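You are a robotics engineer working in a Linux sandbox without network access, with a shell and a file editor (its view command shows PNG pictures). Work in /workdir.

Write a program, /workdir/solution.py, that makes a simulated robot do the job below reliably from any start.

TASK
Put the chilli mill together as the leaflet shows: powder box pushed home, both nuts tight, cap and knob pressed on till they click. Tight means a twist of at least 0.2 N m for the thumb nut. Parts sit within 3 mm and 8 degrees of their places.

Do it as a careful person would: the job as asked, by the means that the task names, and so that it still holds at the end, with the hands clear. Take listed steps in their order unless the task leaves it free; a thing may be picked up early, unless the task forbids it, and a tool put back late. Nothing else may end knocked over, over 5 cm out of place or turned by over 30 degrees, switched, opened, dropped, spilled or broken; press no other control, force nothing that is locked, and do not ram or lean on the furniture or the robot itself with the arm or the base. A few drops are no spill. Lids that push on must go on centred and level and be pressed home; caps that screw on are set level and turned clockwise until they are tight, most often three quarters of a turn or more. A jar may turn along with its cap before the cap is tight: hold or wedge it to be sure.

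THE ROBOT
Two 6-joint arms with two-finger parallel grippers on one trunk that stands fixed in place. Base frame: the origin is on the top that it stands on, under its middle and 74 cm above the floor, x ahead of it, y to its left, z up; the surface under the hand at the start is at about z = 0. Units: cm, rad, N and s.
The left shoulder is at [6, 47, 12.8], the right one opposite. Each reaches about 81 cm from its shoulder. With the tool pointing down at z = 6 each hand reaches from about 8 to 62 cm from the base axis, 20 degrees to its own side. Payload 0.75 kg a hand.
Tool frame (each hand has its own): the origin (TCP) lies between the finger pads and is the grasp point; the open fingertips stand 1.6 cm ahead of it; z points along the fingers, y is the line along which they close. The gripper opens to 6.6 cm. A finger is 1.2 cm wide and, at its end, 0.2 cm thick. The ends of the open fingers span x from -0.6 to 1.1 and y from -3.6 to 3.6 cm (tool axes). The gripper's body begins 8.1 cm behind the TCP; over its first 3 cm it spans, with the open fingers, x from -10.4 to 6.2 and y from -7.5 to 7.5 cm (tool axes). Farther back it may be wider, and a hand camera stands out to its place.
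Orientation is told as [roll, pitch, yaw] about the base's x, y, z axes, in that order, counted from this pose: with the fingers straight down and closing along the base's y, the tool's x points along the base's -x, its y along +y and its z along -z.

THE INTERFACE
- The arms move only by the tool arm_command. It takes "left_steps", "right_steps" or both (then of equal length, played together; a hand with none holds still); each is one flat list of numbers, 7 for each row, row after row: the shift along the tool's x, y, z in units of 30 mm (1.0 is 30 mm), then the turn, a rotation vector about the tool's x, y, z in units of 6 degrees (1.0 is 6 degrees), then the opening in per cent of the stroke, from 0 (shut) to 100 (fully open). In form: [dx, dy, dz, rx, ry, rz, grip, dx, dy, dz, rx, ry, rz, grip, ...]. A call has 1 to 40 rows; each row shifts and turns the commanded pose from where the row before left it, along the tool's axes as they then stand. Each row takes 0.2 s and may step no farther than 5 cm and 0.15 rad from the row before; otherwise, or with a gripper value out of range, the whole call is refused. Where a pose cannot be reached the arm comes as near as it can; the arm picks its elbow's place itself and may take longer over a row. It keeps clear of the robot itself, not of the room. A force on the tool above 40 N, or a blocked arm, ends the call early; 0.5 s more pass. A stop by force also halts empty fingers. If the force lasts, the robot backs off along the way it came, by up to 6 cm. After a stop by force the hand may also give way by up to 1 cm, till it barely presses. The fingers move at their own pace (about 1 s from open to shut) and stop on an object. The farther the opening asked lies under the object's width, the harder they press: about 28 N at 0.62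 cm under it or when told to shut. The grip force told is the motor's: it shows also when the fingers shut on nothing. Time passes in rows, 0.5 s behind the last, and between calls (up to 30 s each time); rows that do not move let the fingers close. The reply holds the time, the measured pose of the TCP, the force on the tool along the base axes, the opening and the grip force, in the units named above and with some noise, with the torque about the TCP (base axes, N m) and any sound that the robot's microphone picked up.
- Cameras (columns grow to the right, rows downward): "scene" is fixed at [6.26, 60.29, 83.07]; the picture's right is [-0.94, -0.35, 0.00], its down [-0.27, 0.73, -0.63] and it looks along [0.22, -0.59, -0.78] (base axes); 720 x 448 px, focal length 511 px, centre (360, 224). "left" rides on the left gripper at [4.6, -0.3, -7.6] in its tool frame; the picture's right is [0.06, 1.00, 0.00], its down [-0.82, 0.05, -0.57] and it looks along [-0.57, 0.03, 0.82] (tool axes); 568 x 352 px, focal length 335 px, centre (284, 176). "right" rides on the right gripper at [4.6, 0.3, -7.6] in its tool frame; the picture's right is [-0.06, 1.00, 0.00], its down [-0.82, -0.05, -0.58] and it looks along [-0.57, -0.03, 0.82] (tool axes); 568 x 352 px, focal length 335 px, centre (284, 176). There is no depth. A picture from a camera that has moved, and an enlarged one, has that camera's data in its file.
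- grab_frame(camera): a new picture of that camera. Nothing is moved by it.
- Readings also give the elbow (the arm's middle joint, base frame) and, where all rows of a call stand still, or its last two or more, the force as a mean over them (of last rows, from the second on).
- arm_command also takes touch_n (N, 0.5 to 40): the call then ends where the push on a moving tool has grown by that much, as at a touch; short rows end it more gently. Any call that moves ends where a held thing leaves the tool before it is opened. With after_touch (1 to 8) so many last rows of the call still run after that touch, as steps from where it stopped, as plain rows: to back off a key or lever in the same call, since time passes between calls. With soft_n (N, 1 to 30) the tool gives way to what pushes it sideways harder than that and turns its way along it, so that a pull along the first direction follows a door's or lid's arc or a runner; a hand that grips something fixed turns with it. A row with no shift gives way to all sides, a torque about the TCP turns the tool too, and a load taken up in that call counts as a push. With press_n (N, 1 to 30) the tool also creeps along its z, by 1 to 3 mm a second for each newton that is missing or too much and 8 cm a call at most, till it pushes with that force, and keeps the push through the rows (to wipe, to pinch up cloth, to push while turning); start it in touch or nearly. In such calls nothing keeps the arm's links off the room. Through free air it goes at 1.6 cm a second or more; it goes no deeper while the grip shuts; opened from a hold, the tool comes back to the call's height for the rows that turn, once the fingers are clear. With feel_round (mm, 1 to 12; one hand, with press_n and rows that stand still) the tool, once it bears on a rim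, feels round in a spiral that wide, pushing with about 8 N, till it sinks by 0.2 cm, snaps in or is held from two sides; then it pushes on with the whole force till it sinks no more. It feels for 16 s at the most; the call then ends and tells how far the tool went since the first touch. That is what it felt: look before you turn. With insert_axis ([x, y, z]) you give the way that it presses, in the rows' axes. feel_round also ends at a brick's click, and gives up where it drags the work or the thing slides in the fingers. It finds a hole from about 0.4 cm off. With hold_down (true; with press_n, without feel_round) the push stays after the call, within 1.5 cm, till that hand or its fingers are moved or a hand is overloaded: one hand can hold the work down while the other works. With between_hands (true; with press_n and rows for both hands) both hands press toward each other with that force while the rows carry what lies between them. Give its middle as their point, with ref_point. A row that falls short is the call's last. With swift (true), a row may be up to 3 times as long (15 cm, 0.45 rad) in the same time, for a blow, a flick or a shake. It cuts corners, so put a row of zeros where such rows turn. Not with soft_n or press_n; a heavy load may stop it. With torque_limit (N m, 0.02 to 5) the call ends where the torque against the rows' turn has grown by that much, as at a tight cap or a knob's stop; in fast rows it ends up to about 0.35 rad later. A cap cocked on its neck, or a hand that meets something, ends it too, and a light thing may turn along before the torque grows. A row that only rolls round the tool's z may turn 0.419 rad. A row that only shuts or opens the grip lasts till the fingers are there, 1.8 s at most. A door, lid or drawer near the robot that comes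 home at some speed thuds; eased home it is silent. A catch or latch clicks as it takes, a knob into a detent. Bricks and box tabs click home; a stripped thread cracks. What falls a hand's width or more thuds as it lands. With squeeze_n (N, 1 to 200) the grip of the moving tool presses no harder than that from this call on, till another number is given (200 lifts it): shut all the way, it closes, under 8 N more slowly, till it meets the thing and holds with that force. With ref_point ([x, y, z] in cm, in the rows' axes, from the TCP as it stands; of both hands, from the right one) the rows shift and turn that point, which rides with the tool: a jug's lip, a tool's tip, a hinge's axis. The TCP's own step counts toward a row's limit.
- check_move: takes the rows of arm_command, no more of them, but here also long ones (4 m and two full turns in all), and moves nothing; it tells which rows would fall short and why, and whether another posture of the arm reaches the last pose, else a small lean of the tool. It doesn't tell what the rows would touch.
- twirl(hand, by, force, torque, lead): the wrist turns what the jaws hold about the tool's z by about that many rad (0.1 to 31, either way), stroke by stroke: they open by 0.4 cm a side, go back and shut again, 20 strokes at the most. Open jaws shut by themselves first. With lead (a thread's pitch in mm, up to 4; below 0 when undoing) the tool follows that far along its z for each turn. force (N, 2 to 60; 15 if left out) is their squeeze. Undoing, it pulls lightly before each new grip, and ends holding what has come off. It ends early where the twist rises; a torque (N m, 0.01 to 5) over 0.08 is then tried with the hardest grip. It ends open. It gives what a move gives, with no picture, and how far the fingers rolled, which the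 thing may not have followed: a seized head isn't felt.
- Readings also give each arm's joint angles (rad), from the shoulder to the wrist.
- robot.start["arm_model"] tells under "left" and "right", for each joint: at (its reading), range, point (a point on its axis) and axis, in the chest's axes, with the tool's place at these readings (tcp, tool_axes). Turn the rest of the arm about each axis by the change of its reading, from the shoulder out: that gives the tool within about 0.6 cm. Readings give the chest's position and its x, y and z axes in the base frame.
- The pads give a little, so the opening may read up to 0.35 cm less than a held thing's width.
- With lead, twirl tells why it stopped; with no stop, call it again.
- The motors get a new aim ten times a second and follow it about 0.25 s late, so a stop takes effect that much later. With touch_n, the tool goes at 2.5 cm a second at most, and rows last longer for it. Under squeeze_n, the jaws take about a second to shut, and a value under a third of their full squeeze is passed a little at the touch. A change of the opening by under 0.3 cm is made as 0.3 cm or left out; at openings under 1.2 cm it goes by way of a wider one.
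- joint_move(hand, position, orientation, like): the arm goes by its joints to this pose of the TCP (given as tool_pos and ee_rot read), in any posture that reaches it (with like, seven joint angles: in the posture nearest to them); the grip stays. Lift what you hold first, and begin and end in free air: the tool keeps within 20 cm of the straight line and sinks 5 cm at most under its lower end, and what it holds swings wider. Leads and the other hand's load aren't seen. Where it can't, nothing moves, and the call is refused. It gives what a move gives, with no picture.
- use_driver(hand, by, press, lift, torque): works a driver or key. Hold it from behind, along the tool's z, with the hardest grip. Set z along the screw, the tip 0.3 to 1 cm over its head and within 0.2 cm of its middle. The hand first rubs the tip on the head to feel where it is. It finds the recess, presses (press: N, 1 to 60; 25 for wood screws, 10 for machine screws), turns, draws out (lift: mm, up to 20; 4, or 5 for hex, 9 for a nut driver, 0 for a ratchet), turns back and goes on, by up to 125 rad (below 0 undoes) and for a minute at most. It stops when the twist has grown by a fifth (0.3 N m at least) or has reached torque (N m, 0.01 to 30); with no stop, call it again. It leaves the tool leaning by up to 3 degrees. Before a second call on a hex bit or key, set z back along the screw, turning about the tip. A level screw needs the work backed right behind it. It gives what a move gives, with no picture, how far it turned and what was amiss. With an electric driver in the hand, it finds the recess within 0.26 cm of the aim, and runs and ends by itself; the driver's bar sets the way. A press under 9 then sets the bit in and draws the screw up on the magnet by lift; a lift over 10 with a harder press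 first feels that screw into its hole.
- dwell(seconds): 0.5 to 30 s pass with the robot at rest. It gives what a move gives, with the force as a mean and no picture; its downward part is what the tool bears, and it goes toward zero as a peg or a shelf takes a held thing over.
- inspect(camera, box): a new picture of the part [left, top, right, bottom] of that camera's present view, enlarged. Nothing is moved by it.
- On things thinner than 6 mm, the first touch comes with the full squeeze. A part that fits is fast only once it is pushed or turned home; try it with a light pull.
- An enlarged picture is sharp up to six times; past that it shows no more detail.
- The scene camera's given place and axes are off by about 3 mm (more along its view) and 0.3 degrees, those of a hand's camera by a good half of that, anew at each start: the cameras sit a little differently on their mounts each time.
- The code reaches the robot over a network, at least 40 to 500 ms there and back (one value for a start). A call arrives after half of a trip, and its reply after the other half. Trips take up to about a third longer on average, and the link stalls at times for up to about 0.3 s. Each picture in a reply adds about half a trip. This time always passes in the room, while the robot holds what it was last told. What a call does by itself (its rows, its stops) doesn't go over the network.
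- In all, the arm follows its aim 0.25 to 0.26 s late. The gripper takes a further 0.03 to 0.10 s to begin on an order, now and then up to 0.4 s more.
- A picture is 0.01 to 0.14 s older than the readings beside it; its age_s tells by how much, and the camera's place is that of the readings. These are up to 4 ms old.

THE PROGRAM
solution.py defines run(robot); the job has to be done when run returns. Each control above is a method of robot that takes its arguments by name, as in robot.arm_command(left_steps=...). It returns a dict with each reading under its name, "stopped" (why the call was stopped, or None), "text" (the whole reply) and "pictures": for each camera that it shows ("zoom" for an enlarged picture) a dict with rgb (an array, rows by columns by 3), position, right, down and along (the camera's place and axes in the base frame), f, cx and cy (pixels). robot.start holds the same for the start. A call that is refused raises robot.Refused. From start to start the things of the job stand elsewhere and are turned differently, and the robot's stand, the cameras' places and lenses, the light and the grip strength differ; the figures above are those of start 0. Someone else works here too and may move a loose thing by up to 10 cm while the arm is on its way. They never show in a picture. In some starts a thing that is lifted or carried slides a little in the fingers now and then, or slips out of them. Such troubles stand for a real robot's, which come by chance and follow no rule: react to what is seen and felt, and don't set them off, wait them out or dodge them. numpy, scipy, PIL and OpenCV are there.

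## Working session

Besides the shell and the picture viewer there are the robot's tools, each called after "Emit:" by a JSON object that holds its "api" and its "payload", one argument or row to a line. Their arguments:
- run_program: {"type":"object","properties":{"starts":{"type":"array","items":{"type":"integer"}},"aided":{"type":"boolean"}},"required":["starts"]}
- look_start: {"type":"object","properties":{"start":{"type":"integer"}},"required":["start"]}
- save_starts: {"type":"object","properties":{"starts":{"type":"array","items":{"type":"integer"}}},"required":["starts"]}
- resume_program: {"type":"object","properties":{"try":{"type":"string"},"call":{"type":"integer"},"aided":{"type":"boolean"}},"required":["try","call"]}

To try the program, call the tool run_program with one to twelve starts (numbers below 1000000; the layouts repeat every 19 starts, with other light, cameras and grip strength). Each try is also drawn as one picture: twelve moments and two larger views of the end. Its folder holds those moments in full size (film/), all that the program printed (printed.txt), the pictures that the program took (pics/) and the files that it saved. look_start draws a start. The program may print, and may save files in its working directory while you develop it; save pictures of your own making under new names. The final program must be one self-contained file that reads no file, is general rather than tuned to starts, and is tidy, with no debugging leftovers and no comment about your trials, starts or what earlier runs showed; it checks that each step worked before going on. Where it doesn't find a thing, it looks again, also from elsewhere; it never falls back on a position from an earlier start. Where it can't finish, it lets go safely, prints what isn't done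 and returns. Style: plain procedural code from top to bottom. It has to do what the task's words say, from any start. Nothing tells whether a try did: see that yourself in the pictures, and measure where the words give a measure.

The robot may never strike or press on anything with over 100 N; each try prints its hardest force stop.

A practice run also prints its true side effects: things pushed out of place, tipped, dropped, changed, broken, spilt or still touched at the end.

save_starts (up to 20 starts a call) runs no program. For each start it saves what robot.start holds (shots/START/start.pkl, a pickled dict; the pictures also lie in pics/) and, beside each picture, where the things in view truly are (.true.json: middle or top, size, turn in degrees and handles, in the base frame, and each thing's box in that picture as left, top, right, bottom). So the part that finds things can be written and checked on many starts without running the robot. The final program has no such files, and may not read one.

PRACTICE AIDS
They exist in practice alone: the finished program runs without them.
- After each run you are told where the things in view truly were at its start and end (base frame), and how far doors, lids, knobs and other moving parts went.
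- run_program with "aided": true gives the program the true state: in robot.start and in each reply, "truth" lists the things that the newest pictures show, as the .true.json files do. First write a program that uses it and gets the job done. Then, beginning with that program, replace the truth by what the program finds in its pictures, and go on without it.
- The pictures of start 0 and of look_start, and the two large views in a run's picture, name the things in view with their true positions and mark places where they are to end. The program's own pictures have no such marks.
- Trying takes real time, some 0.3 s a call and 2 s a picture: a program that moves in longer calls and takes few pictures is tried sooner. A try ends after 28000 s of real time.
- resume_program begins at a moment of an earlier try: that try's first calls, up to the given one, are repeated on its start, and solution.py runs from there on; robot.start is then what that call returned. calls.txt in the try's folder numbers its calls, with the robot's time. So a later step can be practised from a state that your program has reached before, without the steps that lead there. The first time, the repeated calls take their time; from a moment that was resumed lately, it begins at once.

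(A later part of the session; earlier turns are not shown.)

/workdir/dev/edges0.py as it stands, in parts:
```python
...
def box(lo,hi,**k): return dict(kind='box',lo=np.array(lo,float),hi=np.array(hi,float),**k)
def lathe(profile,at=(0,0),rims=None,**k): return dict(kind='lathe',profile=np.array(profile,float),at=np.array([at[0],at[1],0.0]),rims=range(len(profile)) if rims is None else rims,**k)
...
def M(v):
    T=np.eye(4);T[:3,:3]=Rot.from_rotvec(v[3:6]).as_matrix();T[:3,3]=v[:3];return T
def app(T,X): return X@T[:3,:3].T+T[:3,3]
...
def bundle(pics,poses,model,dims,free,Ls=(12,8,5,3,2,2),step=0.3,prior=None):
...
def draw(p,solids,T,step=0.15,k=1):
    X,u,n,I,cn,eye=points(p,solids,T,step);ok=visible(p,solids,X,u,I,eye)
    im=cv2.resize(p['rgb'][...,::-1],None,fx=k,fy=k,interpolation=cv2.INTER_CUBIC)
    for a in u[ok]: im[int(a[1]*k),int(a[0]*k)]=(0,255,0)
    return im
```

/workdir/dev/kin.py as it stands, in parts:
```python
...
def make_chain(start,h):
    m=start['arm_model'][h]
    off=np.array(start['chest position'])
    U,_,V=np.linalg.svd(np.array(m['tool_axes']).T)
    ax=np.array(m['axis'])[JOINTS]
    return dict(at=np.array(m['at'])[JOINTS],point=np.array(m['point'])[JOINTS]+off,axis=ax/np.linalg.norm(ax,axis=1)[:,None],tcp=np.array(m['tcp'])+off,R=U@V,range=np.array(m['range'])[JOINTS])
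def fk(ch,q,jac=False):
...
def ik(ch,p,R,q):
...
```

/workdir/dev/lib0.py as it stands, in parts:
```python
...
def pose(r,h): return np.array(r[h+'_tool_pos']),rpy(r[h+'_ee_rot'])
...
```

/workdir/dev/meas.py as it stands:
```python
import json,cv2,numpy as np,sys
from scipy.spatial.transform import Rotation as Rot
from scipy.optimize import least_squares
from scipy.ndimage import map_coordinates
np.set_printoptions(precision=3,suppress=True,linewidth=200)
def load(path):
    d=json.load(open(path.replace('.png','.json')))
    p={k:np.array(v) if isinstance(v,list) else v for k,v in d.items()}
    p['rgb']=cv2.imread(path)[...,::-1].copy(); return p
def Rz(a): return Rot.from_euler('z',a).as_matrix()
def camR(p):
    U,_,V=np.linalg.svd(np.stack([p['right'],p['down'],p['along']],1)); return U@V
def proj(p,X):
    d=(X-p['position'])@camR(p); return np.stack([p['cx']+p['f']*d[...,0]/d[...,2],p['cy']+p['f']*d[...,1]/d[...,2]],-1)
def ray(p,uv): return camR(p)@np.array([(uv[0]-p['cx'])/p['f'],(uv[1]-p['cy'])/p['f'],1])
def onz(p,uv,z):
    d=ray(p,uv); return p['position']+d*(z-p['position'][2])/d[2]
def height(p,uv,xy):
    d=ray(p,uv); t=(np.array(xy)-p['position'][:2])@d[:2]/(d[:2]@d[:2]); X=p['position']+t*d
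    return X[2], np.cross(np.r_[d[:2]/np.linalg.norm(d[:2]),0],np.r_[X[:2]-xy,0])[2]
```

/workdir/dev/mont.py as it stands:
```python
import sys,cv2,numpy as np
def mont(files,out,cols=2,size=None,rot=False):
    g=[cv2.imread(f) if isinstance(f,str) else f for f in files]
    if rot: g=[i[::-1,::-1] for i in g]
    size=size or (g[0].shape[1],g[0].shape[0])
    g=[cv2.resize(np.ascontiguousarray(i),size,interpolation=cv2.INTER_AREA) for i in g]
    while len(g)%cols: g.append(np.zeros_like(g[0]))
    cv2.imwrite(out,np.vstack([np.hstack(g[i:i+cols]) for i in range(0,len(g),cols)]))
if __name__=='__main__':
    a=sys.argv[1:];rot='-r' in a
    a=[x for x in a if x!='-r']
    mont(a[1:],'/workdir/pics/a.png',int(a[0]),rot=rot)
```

```bash
cd /workdir/dev; cat > m_parts.py <<'E'
from edges0 import *
from mont import mont
import pickle,lib0
st,log=pickle.load(open('/workdir/runs/007_start18/log.pkl','rb'))
cal={'left':np.array([-2,-1,-4,-41,35,-66,-150,50,280,2,0,1])/1000,'right':np.array([-19,-10,-6,19,31,36,20,50,10,-3,2,0])/1000}
def hp(i):
    h,_,_,r,p=log[i];ch=lib0.make_chain(st,h);t,R=lib0.pose(r,h);q=lib0.ik(ch,t,R,np.array(r[h+'_joint angles'])[lib0.JOINTS])
    t2,R2=lib0.fk(ch,q+cal[h][:6]);A=np.eye(4);A[:3,:3]=R;A[:3,3]=t;B=np.eye(4);B[:3,:3]=R2;B[:3,3]=t2
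    E=M([25.5,2,0,0,0,0])@M([0,0,0,0,0,-.02 if h=='left' else 0])@M([-25.5,-2,0,0,0,0])@B@M(cal[h][6:])@np.linalg.inv(A);p=dict(p);p['position']=app(E,p['position'])
    for k in ('right','down','along'): p[k]=E[:3,:3]@p[k]
    return p
sc=lambda s,i: load(f'/workdir/runs/004_start{s}/pics/{i:03d}_zoom.png')
P=lambda x,y,z,yaw=0: M([x,y,z,0,0,np.radians(yaw)])
jobs={
'ring':(lambda d:[lathe([(2.1,0),(2.1,d['h']),(d['ri'],d['h']),(d['rb'],0)])],dict(h=2.1,ri=1.55,rb=1.55),[(hp(35),P(24.6,35.3,.4)),(hp(37),P(24.6,35.3,.4)),(sc(13,6),P(24.8,39.8,.4))]),
'hopper':(lambda d:[lathe([(d['r0'],0),(d['r0'],d['z1']),(d['r2'],1.8),(d['r3'],2.4),(d['r4'],3.2),(d['r5'],4.0),(4.25,d['h']),(d['ri'],d['h']),(d['r3']-.3,2.4),(d['rl'],d['zl']),(d['rl'],d['zl']-.2)],rims=[0,6,7,9])],dict(r0=2.45,z1=1.2,r2=2.9,r3=3.4,r4=3.85,r5=4.1,h=4.8,ri=4.05,rl=1.9,zl=1.4),[(hp(38),P(37.2,34.1,.4)),(hp(39),P(37.2,34.1,.4)),(sc(13,7),P(37.2,37.7,.4)),(sc(7,7),P(42.7,22.8,.4))]),
'box':(lambda d:[box([-d['w'],d['f'],d['z0']],[d['w'],d['b'],d['h']]),box([-d['wi'],d['fi'],d['h']],[d['wi'],d['bi'],d['h']+.001],ghost=True),box([-4.2,d['p'],0],[4.2,d['f'],d['H']])],dict(w=3.55,f=-3.6,b=6,z0=0,h=3.5,wi=3.15,fi=-3.2,bi=5.6,p=-4.2,H=4),[(hp(40),P(25.9,23.3,.4,-88)),(hp(41),P(25.9,23.3,.4,-88)),(sc(13,4),P(25,27.8,.4,-93)),(sc(7,4),P(31.2,12.2,.4,-90))]),
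'spindle':(lambda d:[box([-d['bw'],-d['bw'],-.4],[d['bw'],d['bw'],d['zb']]),lathe([(1.42,d['zb']),(d['rc'],d['zc']),(d['r'],d['zc']),(d['r'],d['z1']),(0,d['z1'])],rims=[0,2,3]),box([-d['s'],-d['s'],d['z1']],[d['s'],d['s'],d['z2']]),lathe([(d['rt'],d['z2']),(d['rt'],13.3),(d['rt']-.1,13.4),(0,13.4)],rims=[1,2])],dict(bw=2.5,zb=1.5,rc=.7,zc=3.3,r=.45,z1=10.6,s=.31,z2=12.1,rt=.3),[(hp(43),P(40,21.2,.8,-88)),(hp(44),P(40,21.2,.8,-88)),(sc(13,5),P(39,24.6,.8,-93))]),
'nut':(lambda d:[lathe([(1.3,0),(1.3,d['h']-.08),(d['rt'],d['h']),(d['ri'],d['h'])])],dict(h=1.4,rt=1.22,ri=.31),[(hp(46),P(24.0,-24.3,.4))]),
'spacer':(lambda d:[lathe([(.95,0),(.95,d['h']),(d['ri'],d['h'])])],dict(h=2,ri=.5),[(hp(48),P(24.1,-30.8,.4))]),
'cap':(lambda d:[lathe([(.9,0),(.9,d['z1']),(d['r2'],1.7),(d['r3'],1.88),(0,2)],rims=[0,1])],dict(z1=1.45,r2=.78,r3=.5),[(hp(50),P(24.3,-36.8,.4)),(sc(15,9),P(29,-40,.4))]),
'knob':(lambda d:[lathe([(d['r0'],0),(d['r1'],.5),(d['r2'],1),(d['r3'],1.5),(d['r4'],2),(1.35,2.5),(d['r5'],3),(d['r6'],3.35),(0,3.5)],rims=[0])],dict(r0=.95,r1=.88,r2=.9,r3=1.1,r4=1.28,r5=1.22,r6=.8),[(hp(52),P(33.7,-35.6,.4)),(sc(13,9),P(33.8,-27.9,.4)),(sc(15,8),P(38.5,-39,.4))]),
'bar':(lambda d:[box([-6.7,-d['w'],0],[6.7,d['w'],d['h']]),lathe([(d['rm'],d['h']+.001)])]+[lathe([(d['ro'],d['h']+.001)],at=(s*d['x'],0)) for s in(-1,1)],dict(w=1.2,h=.7,rm=.48,ro=.33,x=5.6),[(hp(53),P(39.9,-22.4,1.2,-89)),(sc(7,8),P(45,-31,1.2,-90)),(sc(15,8),P(45,-26,1.2,-90))]),
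'crank':(lambda d:[box([-1,-1,0],[d['hx'],1,d['h']]),box([d['hx'],-d['w'],d['z0']],[8.1,d['w'],d['t']]),box([-d['s'],-d['s'],d['h']],[d['s'],d['s'],d['h']+.001],ghost=True),lathe([(d['r'],d['t']),(d['r'],2.6),(d['r']-.1,2.7),(0,2.7)],at=(d['px'],0))],dict(hx=1,h=1.3,w=.9,z0=0,t=.6,s=.34,r=.35,px=7.2),[(hp(55),P(40,-43.2,1.4,-136)@P(-3.55,0,0)),(sc(15,9),P(30.9,-44.8,.4,1)@P(-3.55,0,0))]),
}
ims=[]
for n in sys.argv[1:] or jobs:
    m,D,v=jobs[n];pics=[a for a,b in v];poses=[b for a,b in v]
    pr=np.array([1,1,1,100,100,30]);step=.12 if n in('nut','spacer','cap','knob') else .2
    poses,_,e=bundle(pics,poses,m,D,[],Ls=(30,22,15,10),prior=pr*np.array([1,1,3,10,10,3]),step=step)
    poses,d,e=bundle(pics,poses,m,D,list(D),Ls=(10,7,5,3,2),prior=pr,step=step)
    print(n,{k:round(float(x),2) for k,x in d.items()},round(e,2),[(T[:3,3]-b[:3,3]).round(1) for T,(a,b) in zip(poses,v)])
    ims+=[draw(p,m(d),T,.06) for p,T in list(zip(pics,poses))[::2 if len(pics)>2 else 1]]
mont(ims,'/workdir/pics/a.png',4,size=(480,298))
E
time python3 m_parts.py
```

```text
ring {'h': 2.14, 'ri': 1.57, 'rb': 1.61} 0.23 [array([0.4, 0.2, 0.1]), array([0.4, 0.3, 0.1]), array([ 0.1, -0.9, -0.5])]
hopper {'r0': 2.51, 'z1': 1.2, 'r2': 2.95, 'r3': 3.46, 'r4': 3.81, 'r5': 4.05, 'h': 4.8, 'ri': 4.05, 'rl': 2.07, 'zl': 0.89} 0.11 [array([0.2, 0.2, 0.3]), array([0.2, 0.3, 0.3]), array([-0.2, -0.1,  0.1]), array([-0.8, -0.1, -0.4])]
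box {'w': 3.62, 'f': -3.61, 'b': 5.94, 'z0': -0.02, 'h': 3.53, 'wi': 3.2, 'fi': -3.16, 'bi': 5.59, 'p': -4.18, 'H': 3.99} 0.31 [array([0.3, 0.1, 0. ]), array([0.2, 0.2, 0.2]), array([ 0.1, -0.9, -0.3]), array([-0.5, -0. , -0.7])]
spindle {'bw': 2.49, 'zb': 1.58, 'rc': 0.62, 'zc': 3.7, 'r': 0.45, 'z1': 10.39, 's': 0.3, 'z2': 11.98, 'rt': 0.28} 0.24 [array([0.1, 0.1, 0.5]), array([0.1, 0.2, 0.3]), array([-0.3, -0.1,  0.1])]
nut {'h': 1.0, 'rt': 1.26, 'ri': 0.33} 0.2 [array([-0. ,  0.1,  0.7])]
spacer {'h': 1.88, 'ri': 0.49} 0.15 [array([-0.1,  0.1,  0.5])]
cap {'z1': 1.41, 'r2': 0.8, 'r3': 0.5} 0.2 [array([-0.1,  0.2,  0.3]), array([ 0. , -0.3, -0.1])]
knob {'r0': 0.93, 'r1': 0.85, 'r2': 0.91, 'r3': 1.07, 'r4': 1.25, 'r5': 1.24, 'r6': 0.94} 0.1 [array([-0.2,  0. ,  0.8]), array([-1. ,  1.6,  0.6]), array([-0.6, -1.1,  0.5])]
bar {'w': 1.21, 'h': 0.68, 'rm': 0.49, 'ro': 0.35, 'x': 5.6} 0.1 [array([ 0.2, -0.1,  0.4]), array([-0.4, -0.3, -0.5]), array([ 0.2,  0.1, -0.4])]
crank {'hx': 1.14, 'h': 1.57, 'w': 0.99, 'z0': 0.24, 't': 0.67, 's': 0.35, 'r': 0.35, 'px': 7.1} 0.25 [array([-0.1, -0.1,  0.6]), array([ 0.3,  0.1, -0.5])]
real	0m35.872s
user	0m56.553s
sys	0m0.187s
```

View /workdir/pics/a.png

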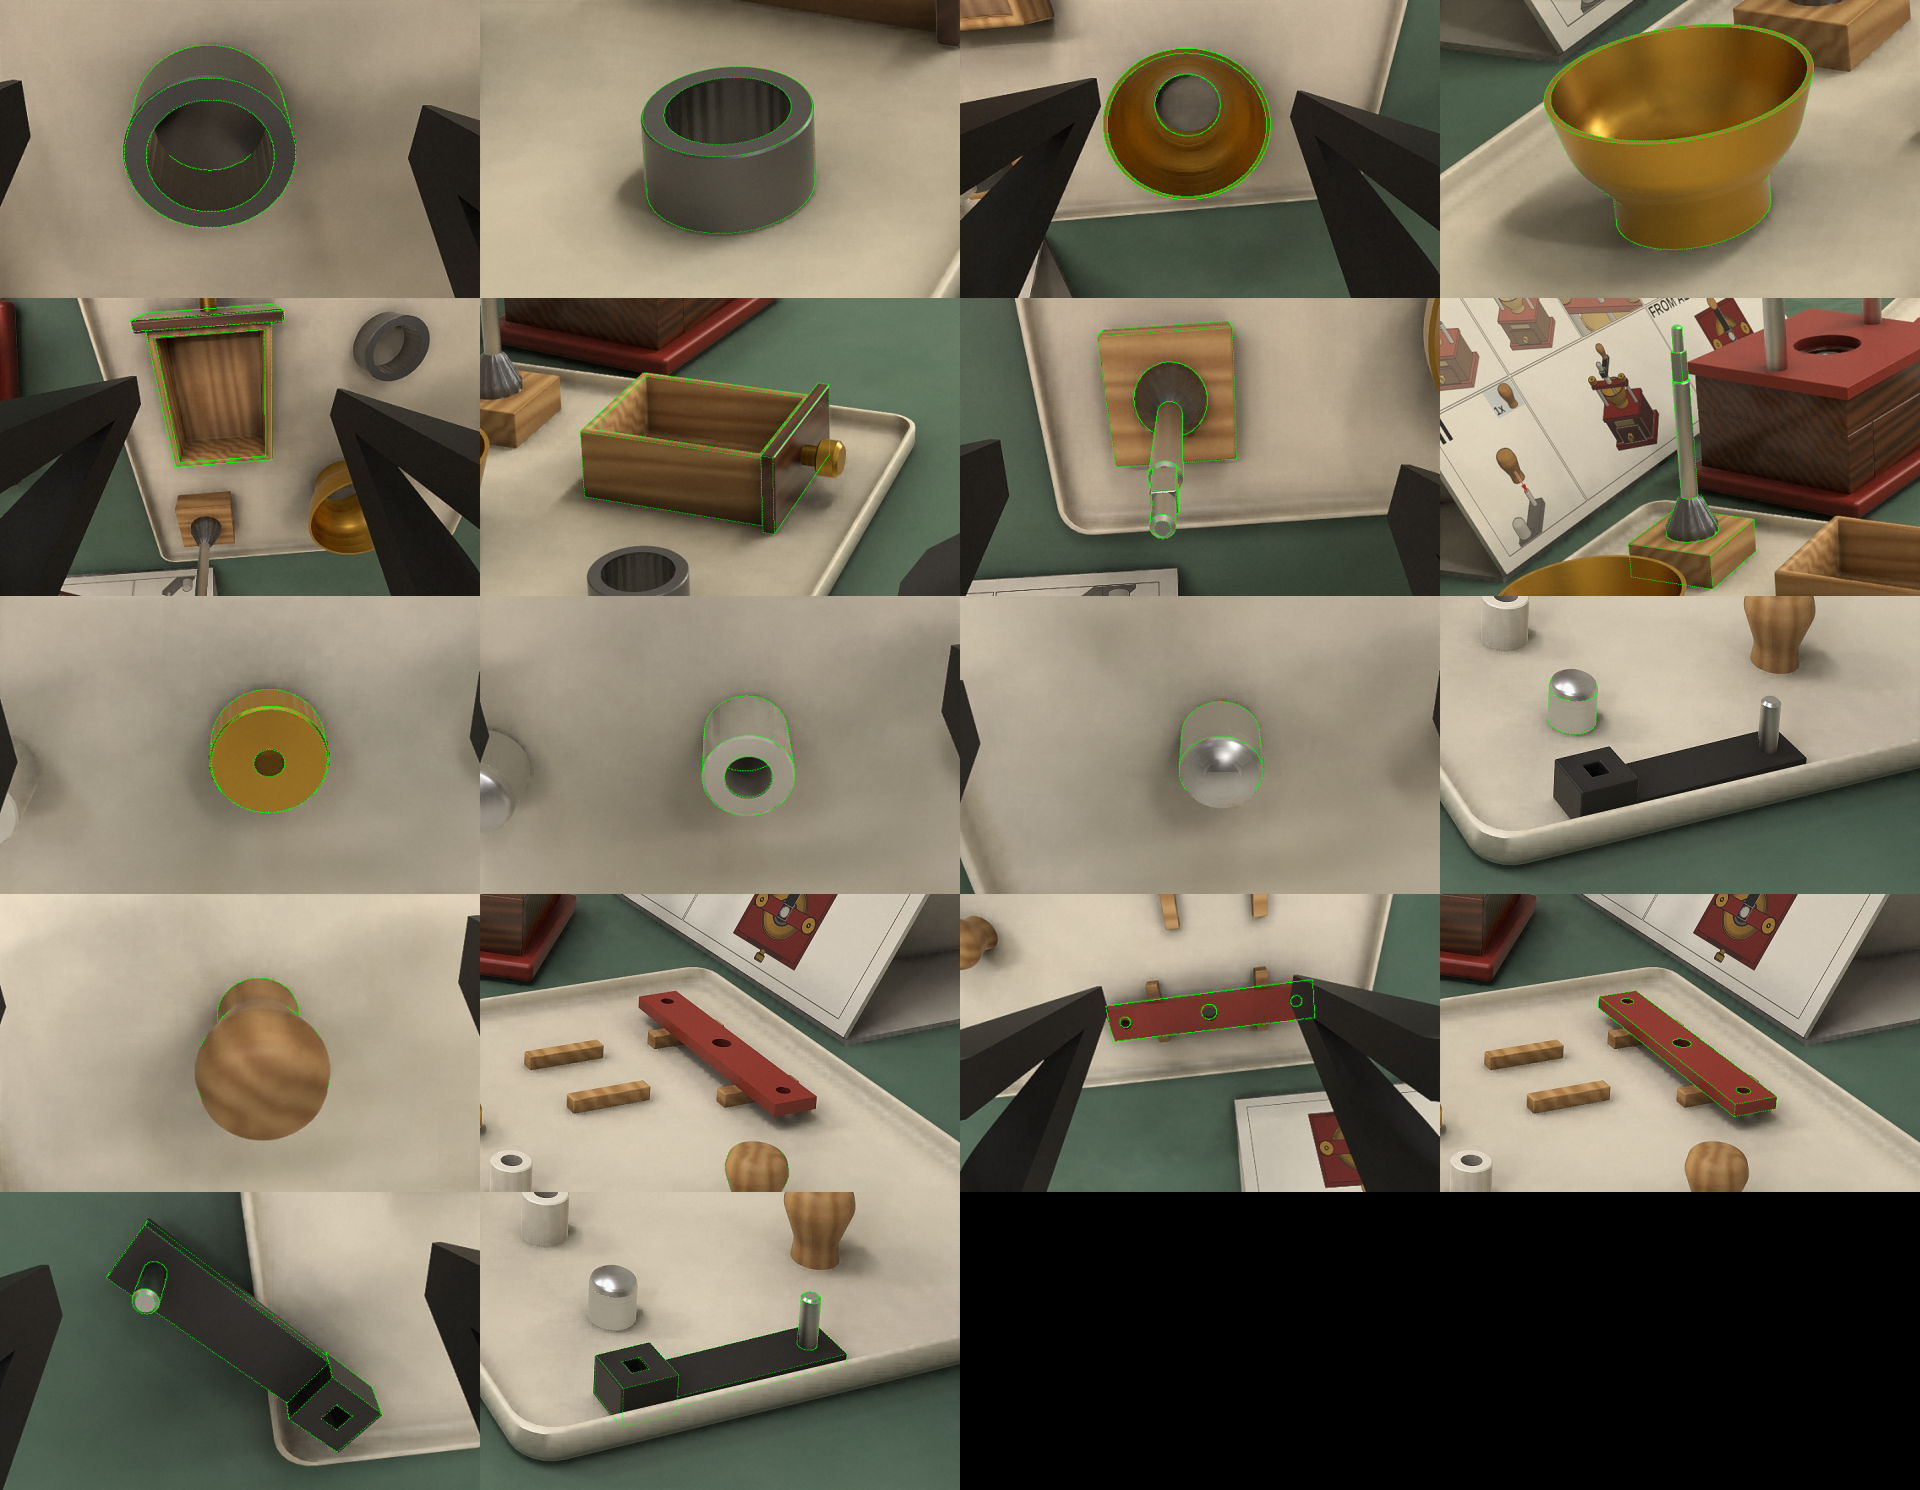

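```bash
cd /workdir/dev; cat > m2.py <<'E'
import sys
sys.argv=sys.argv[:1]+['crank']
src=open('m_parts.py').read().split("ims=[]")[0];exec(src)
jobs['crank']=(lambda d:[box([-d['hx'],-1,0],[d['hx'],1,d['h']]),box([d['hx'],-d['w'],d['z0']],[9.1-d['hx'],d['w'],d['t']]),box([-d['s'],-d['s'],d['h']],[d['s'],d['s'],d['h']+.001],ghost=True),lathe([(d['r'],d['t']),(d['r'],2.6),(d['r']-.1,2.7),(0,2.7)],at=(d['px'],0))],dict(hx=1.1,h=1.5,w=1,z0=0.1,t=.65,s=.34,r=.35,px=7.0),jobs['crank'][2]+[(sc(7,9),P(48.3,-46.5,1.1,1)@M([0,0,0,0,-.157,0])@P(-3.45,0,0))][:0])
def mill(d):
    return [box([-6.9,-5.8,8.599],[6.9,5.8,8.6],ghost=True),lathe([(2.15,8.6)],ghost=True),lathe([(2.17,d['zr']-1),(2.17,8.6),(5,8.6)],plain=True),lathe([(d['rr'],d['zr'])]),lathe([(d['ro'],d['zb']),(d['ri'],d['zb'])])]+[lathe([(.65,8.6),(.65,13.85),(.28,13.85),(.28,15.7)],at=(s*5.6,0),rims=[0,1]) for s in(-1,1)]
pics=[hp(i) for i in (1,2,4,5,17,19,21)]
for p in pics:
    g=np.zeros((352,568),'u1');cv2.fillPoly(g,[np.array([(0,120),(175,85),(180,140),(110,352),(0,352)]),np.array([(568,120),(385,85),(385,140),(455,352),(568,352)])],1);p['fm']=g>0
poses=[P(25.5,2,0,158)]*len(pics);D=dict(zr=7.6,rr=1.75,ro=.9,ri=.46,zb=7.2)
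poses,_,e=bundle(pics,poses,mill,D,[],Ls=(10,6,4));poses,d,e=bundle(pics,poses,mill,D,list(D),Ls=(6,5,3,2),step=.15);print(d,e)
ims=[cv2.resize(draw(p,mill(d),T,.08,k=3)[int(u[1]*3)-149:,int(u[0]*3)-240:][:298,:480],(480,298)) for p,T in list(zip(pics,poses))[:3] for u in [proj(p,app(T,np.array([0,0,8.])))+[0,0]] if u[1]>50]
m,D,v=jobs['crank'];pics=[a for a,b in v];poses=[b for a,b in v];pr=np.array([1,1,1,100,100,30])
poses,_,e=bundle(pics,poses,m,D,[],Ls=(30,22,15,10),prior=pr*np.array([1,1,3,10,10,3]),step=.15)
poses,d,e=bundle(pics,poses,m,D,list(D),Ls=(7,5,3,2),prior=pr,step=.15);print({k:round(float(x),2) for k,x in d.items()},e)
ims.append(sc(13,10)['rgb'][100:350,160:560,::-1])
mont(ims,'/workdir/pics/a.png',4,size=(480,298))
E
python3 m2.py
```

```text
{'zr': np.float64(7.779908260335834), 'rr': np.float64(1.642624960160905), 'ro': np.float64(0.9431591737144275), 'ri': np.float64(0.430631788864338), 'zb': np.float64(7.769902276867021)} 0.15723310458562098
{'hx': 1.09, 'h': 1.57, 'w': 0.99, 'z0': 0.23, 't': 0.67, 's': 0.34, 'r': 0.35, 'px': 7.03} 0.23109777462679074
```

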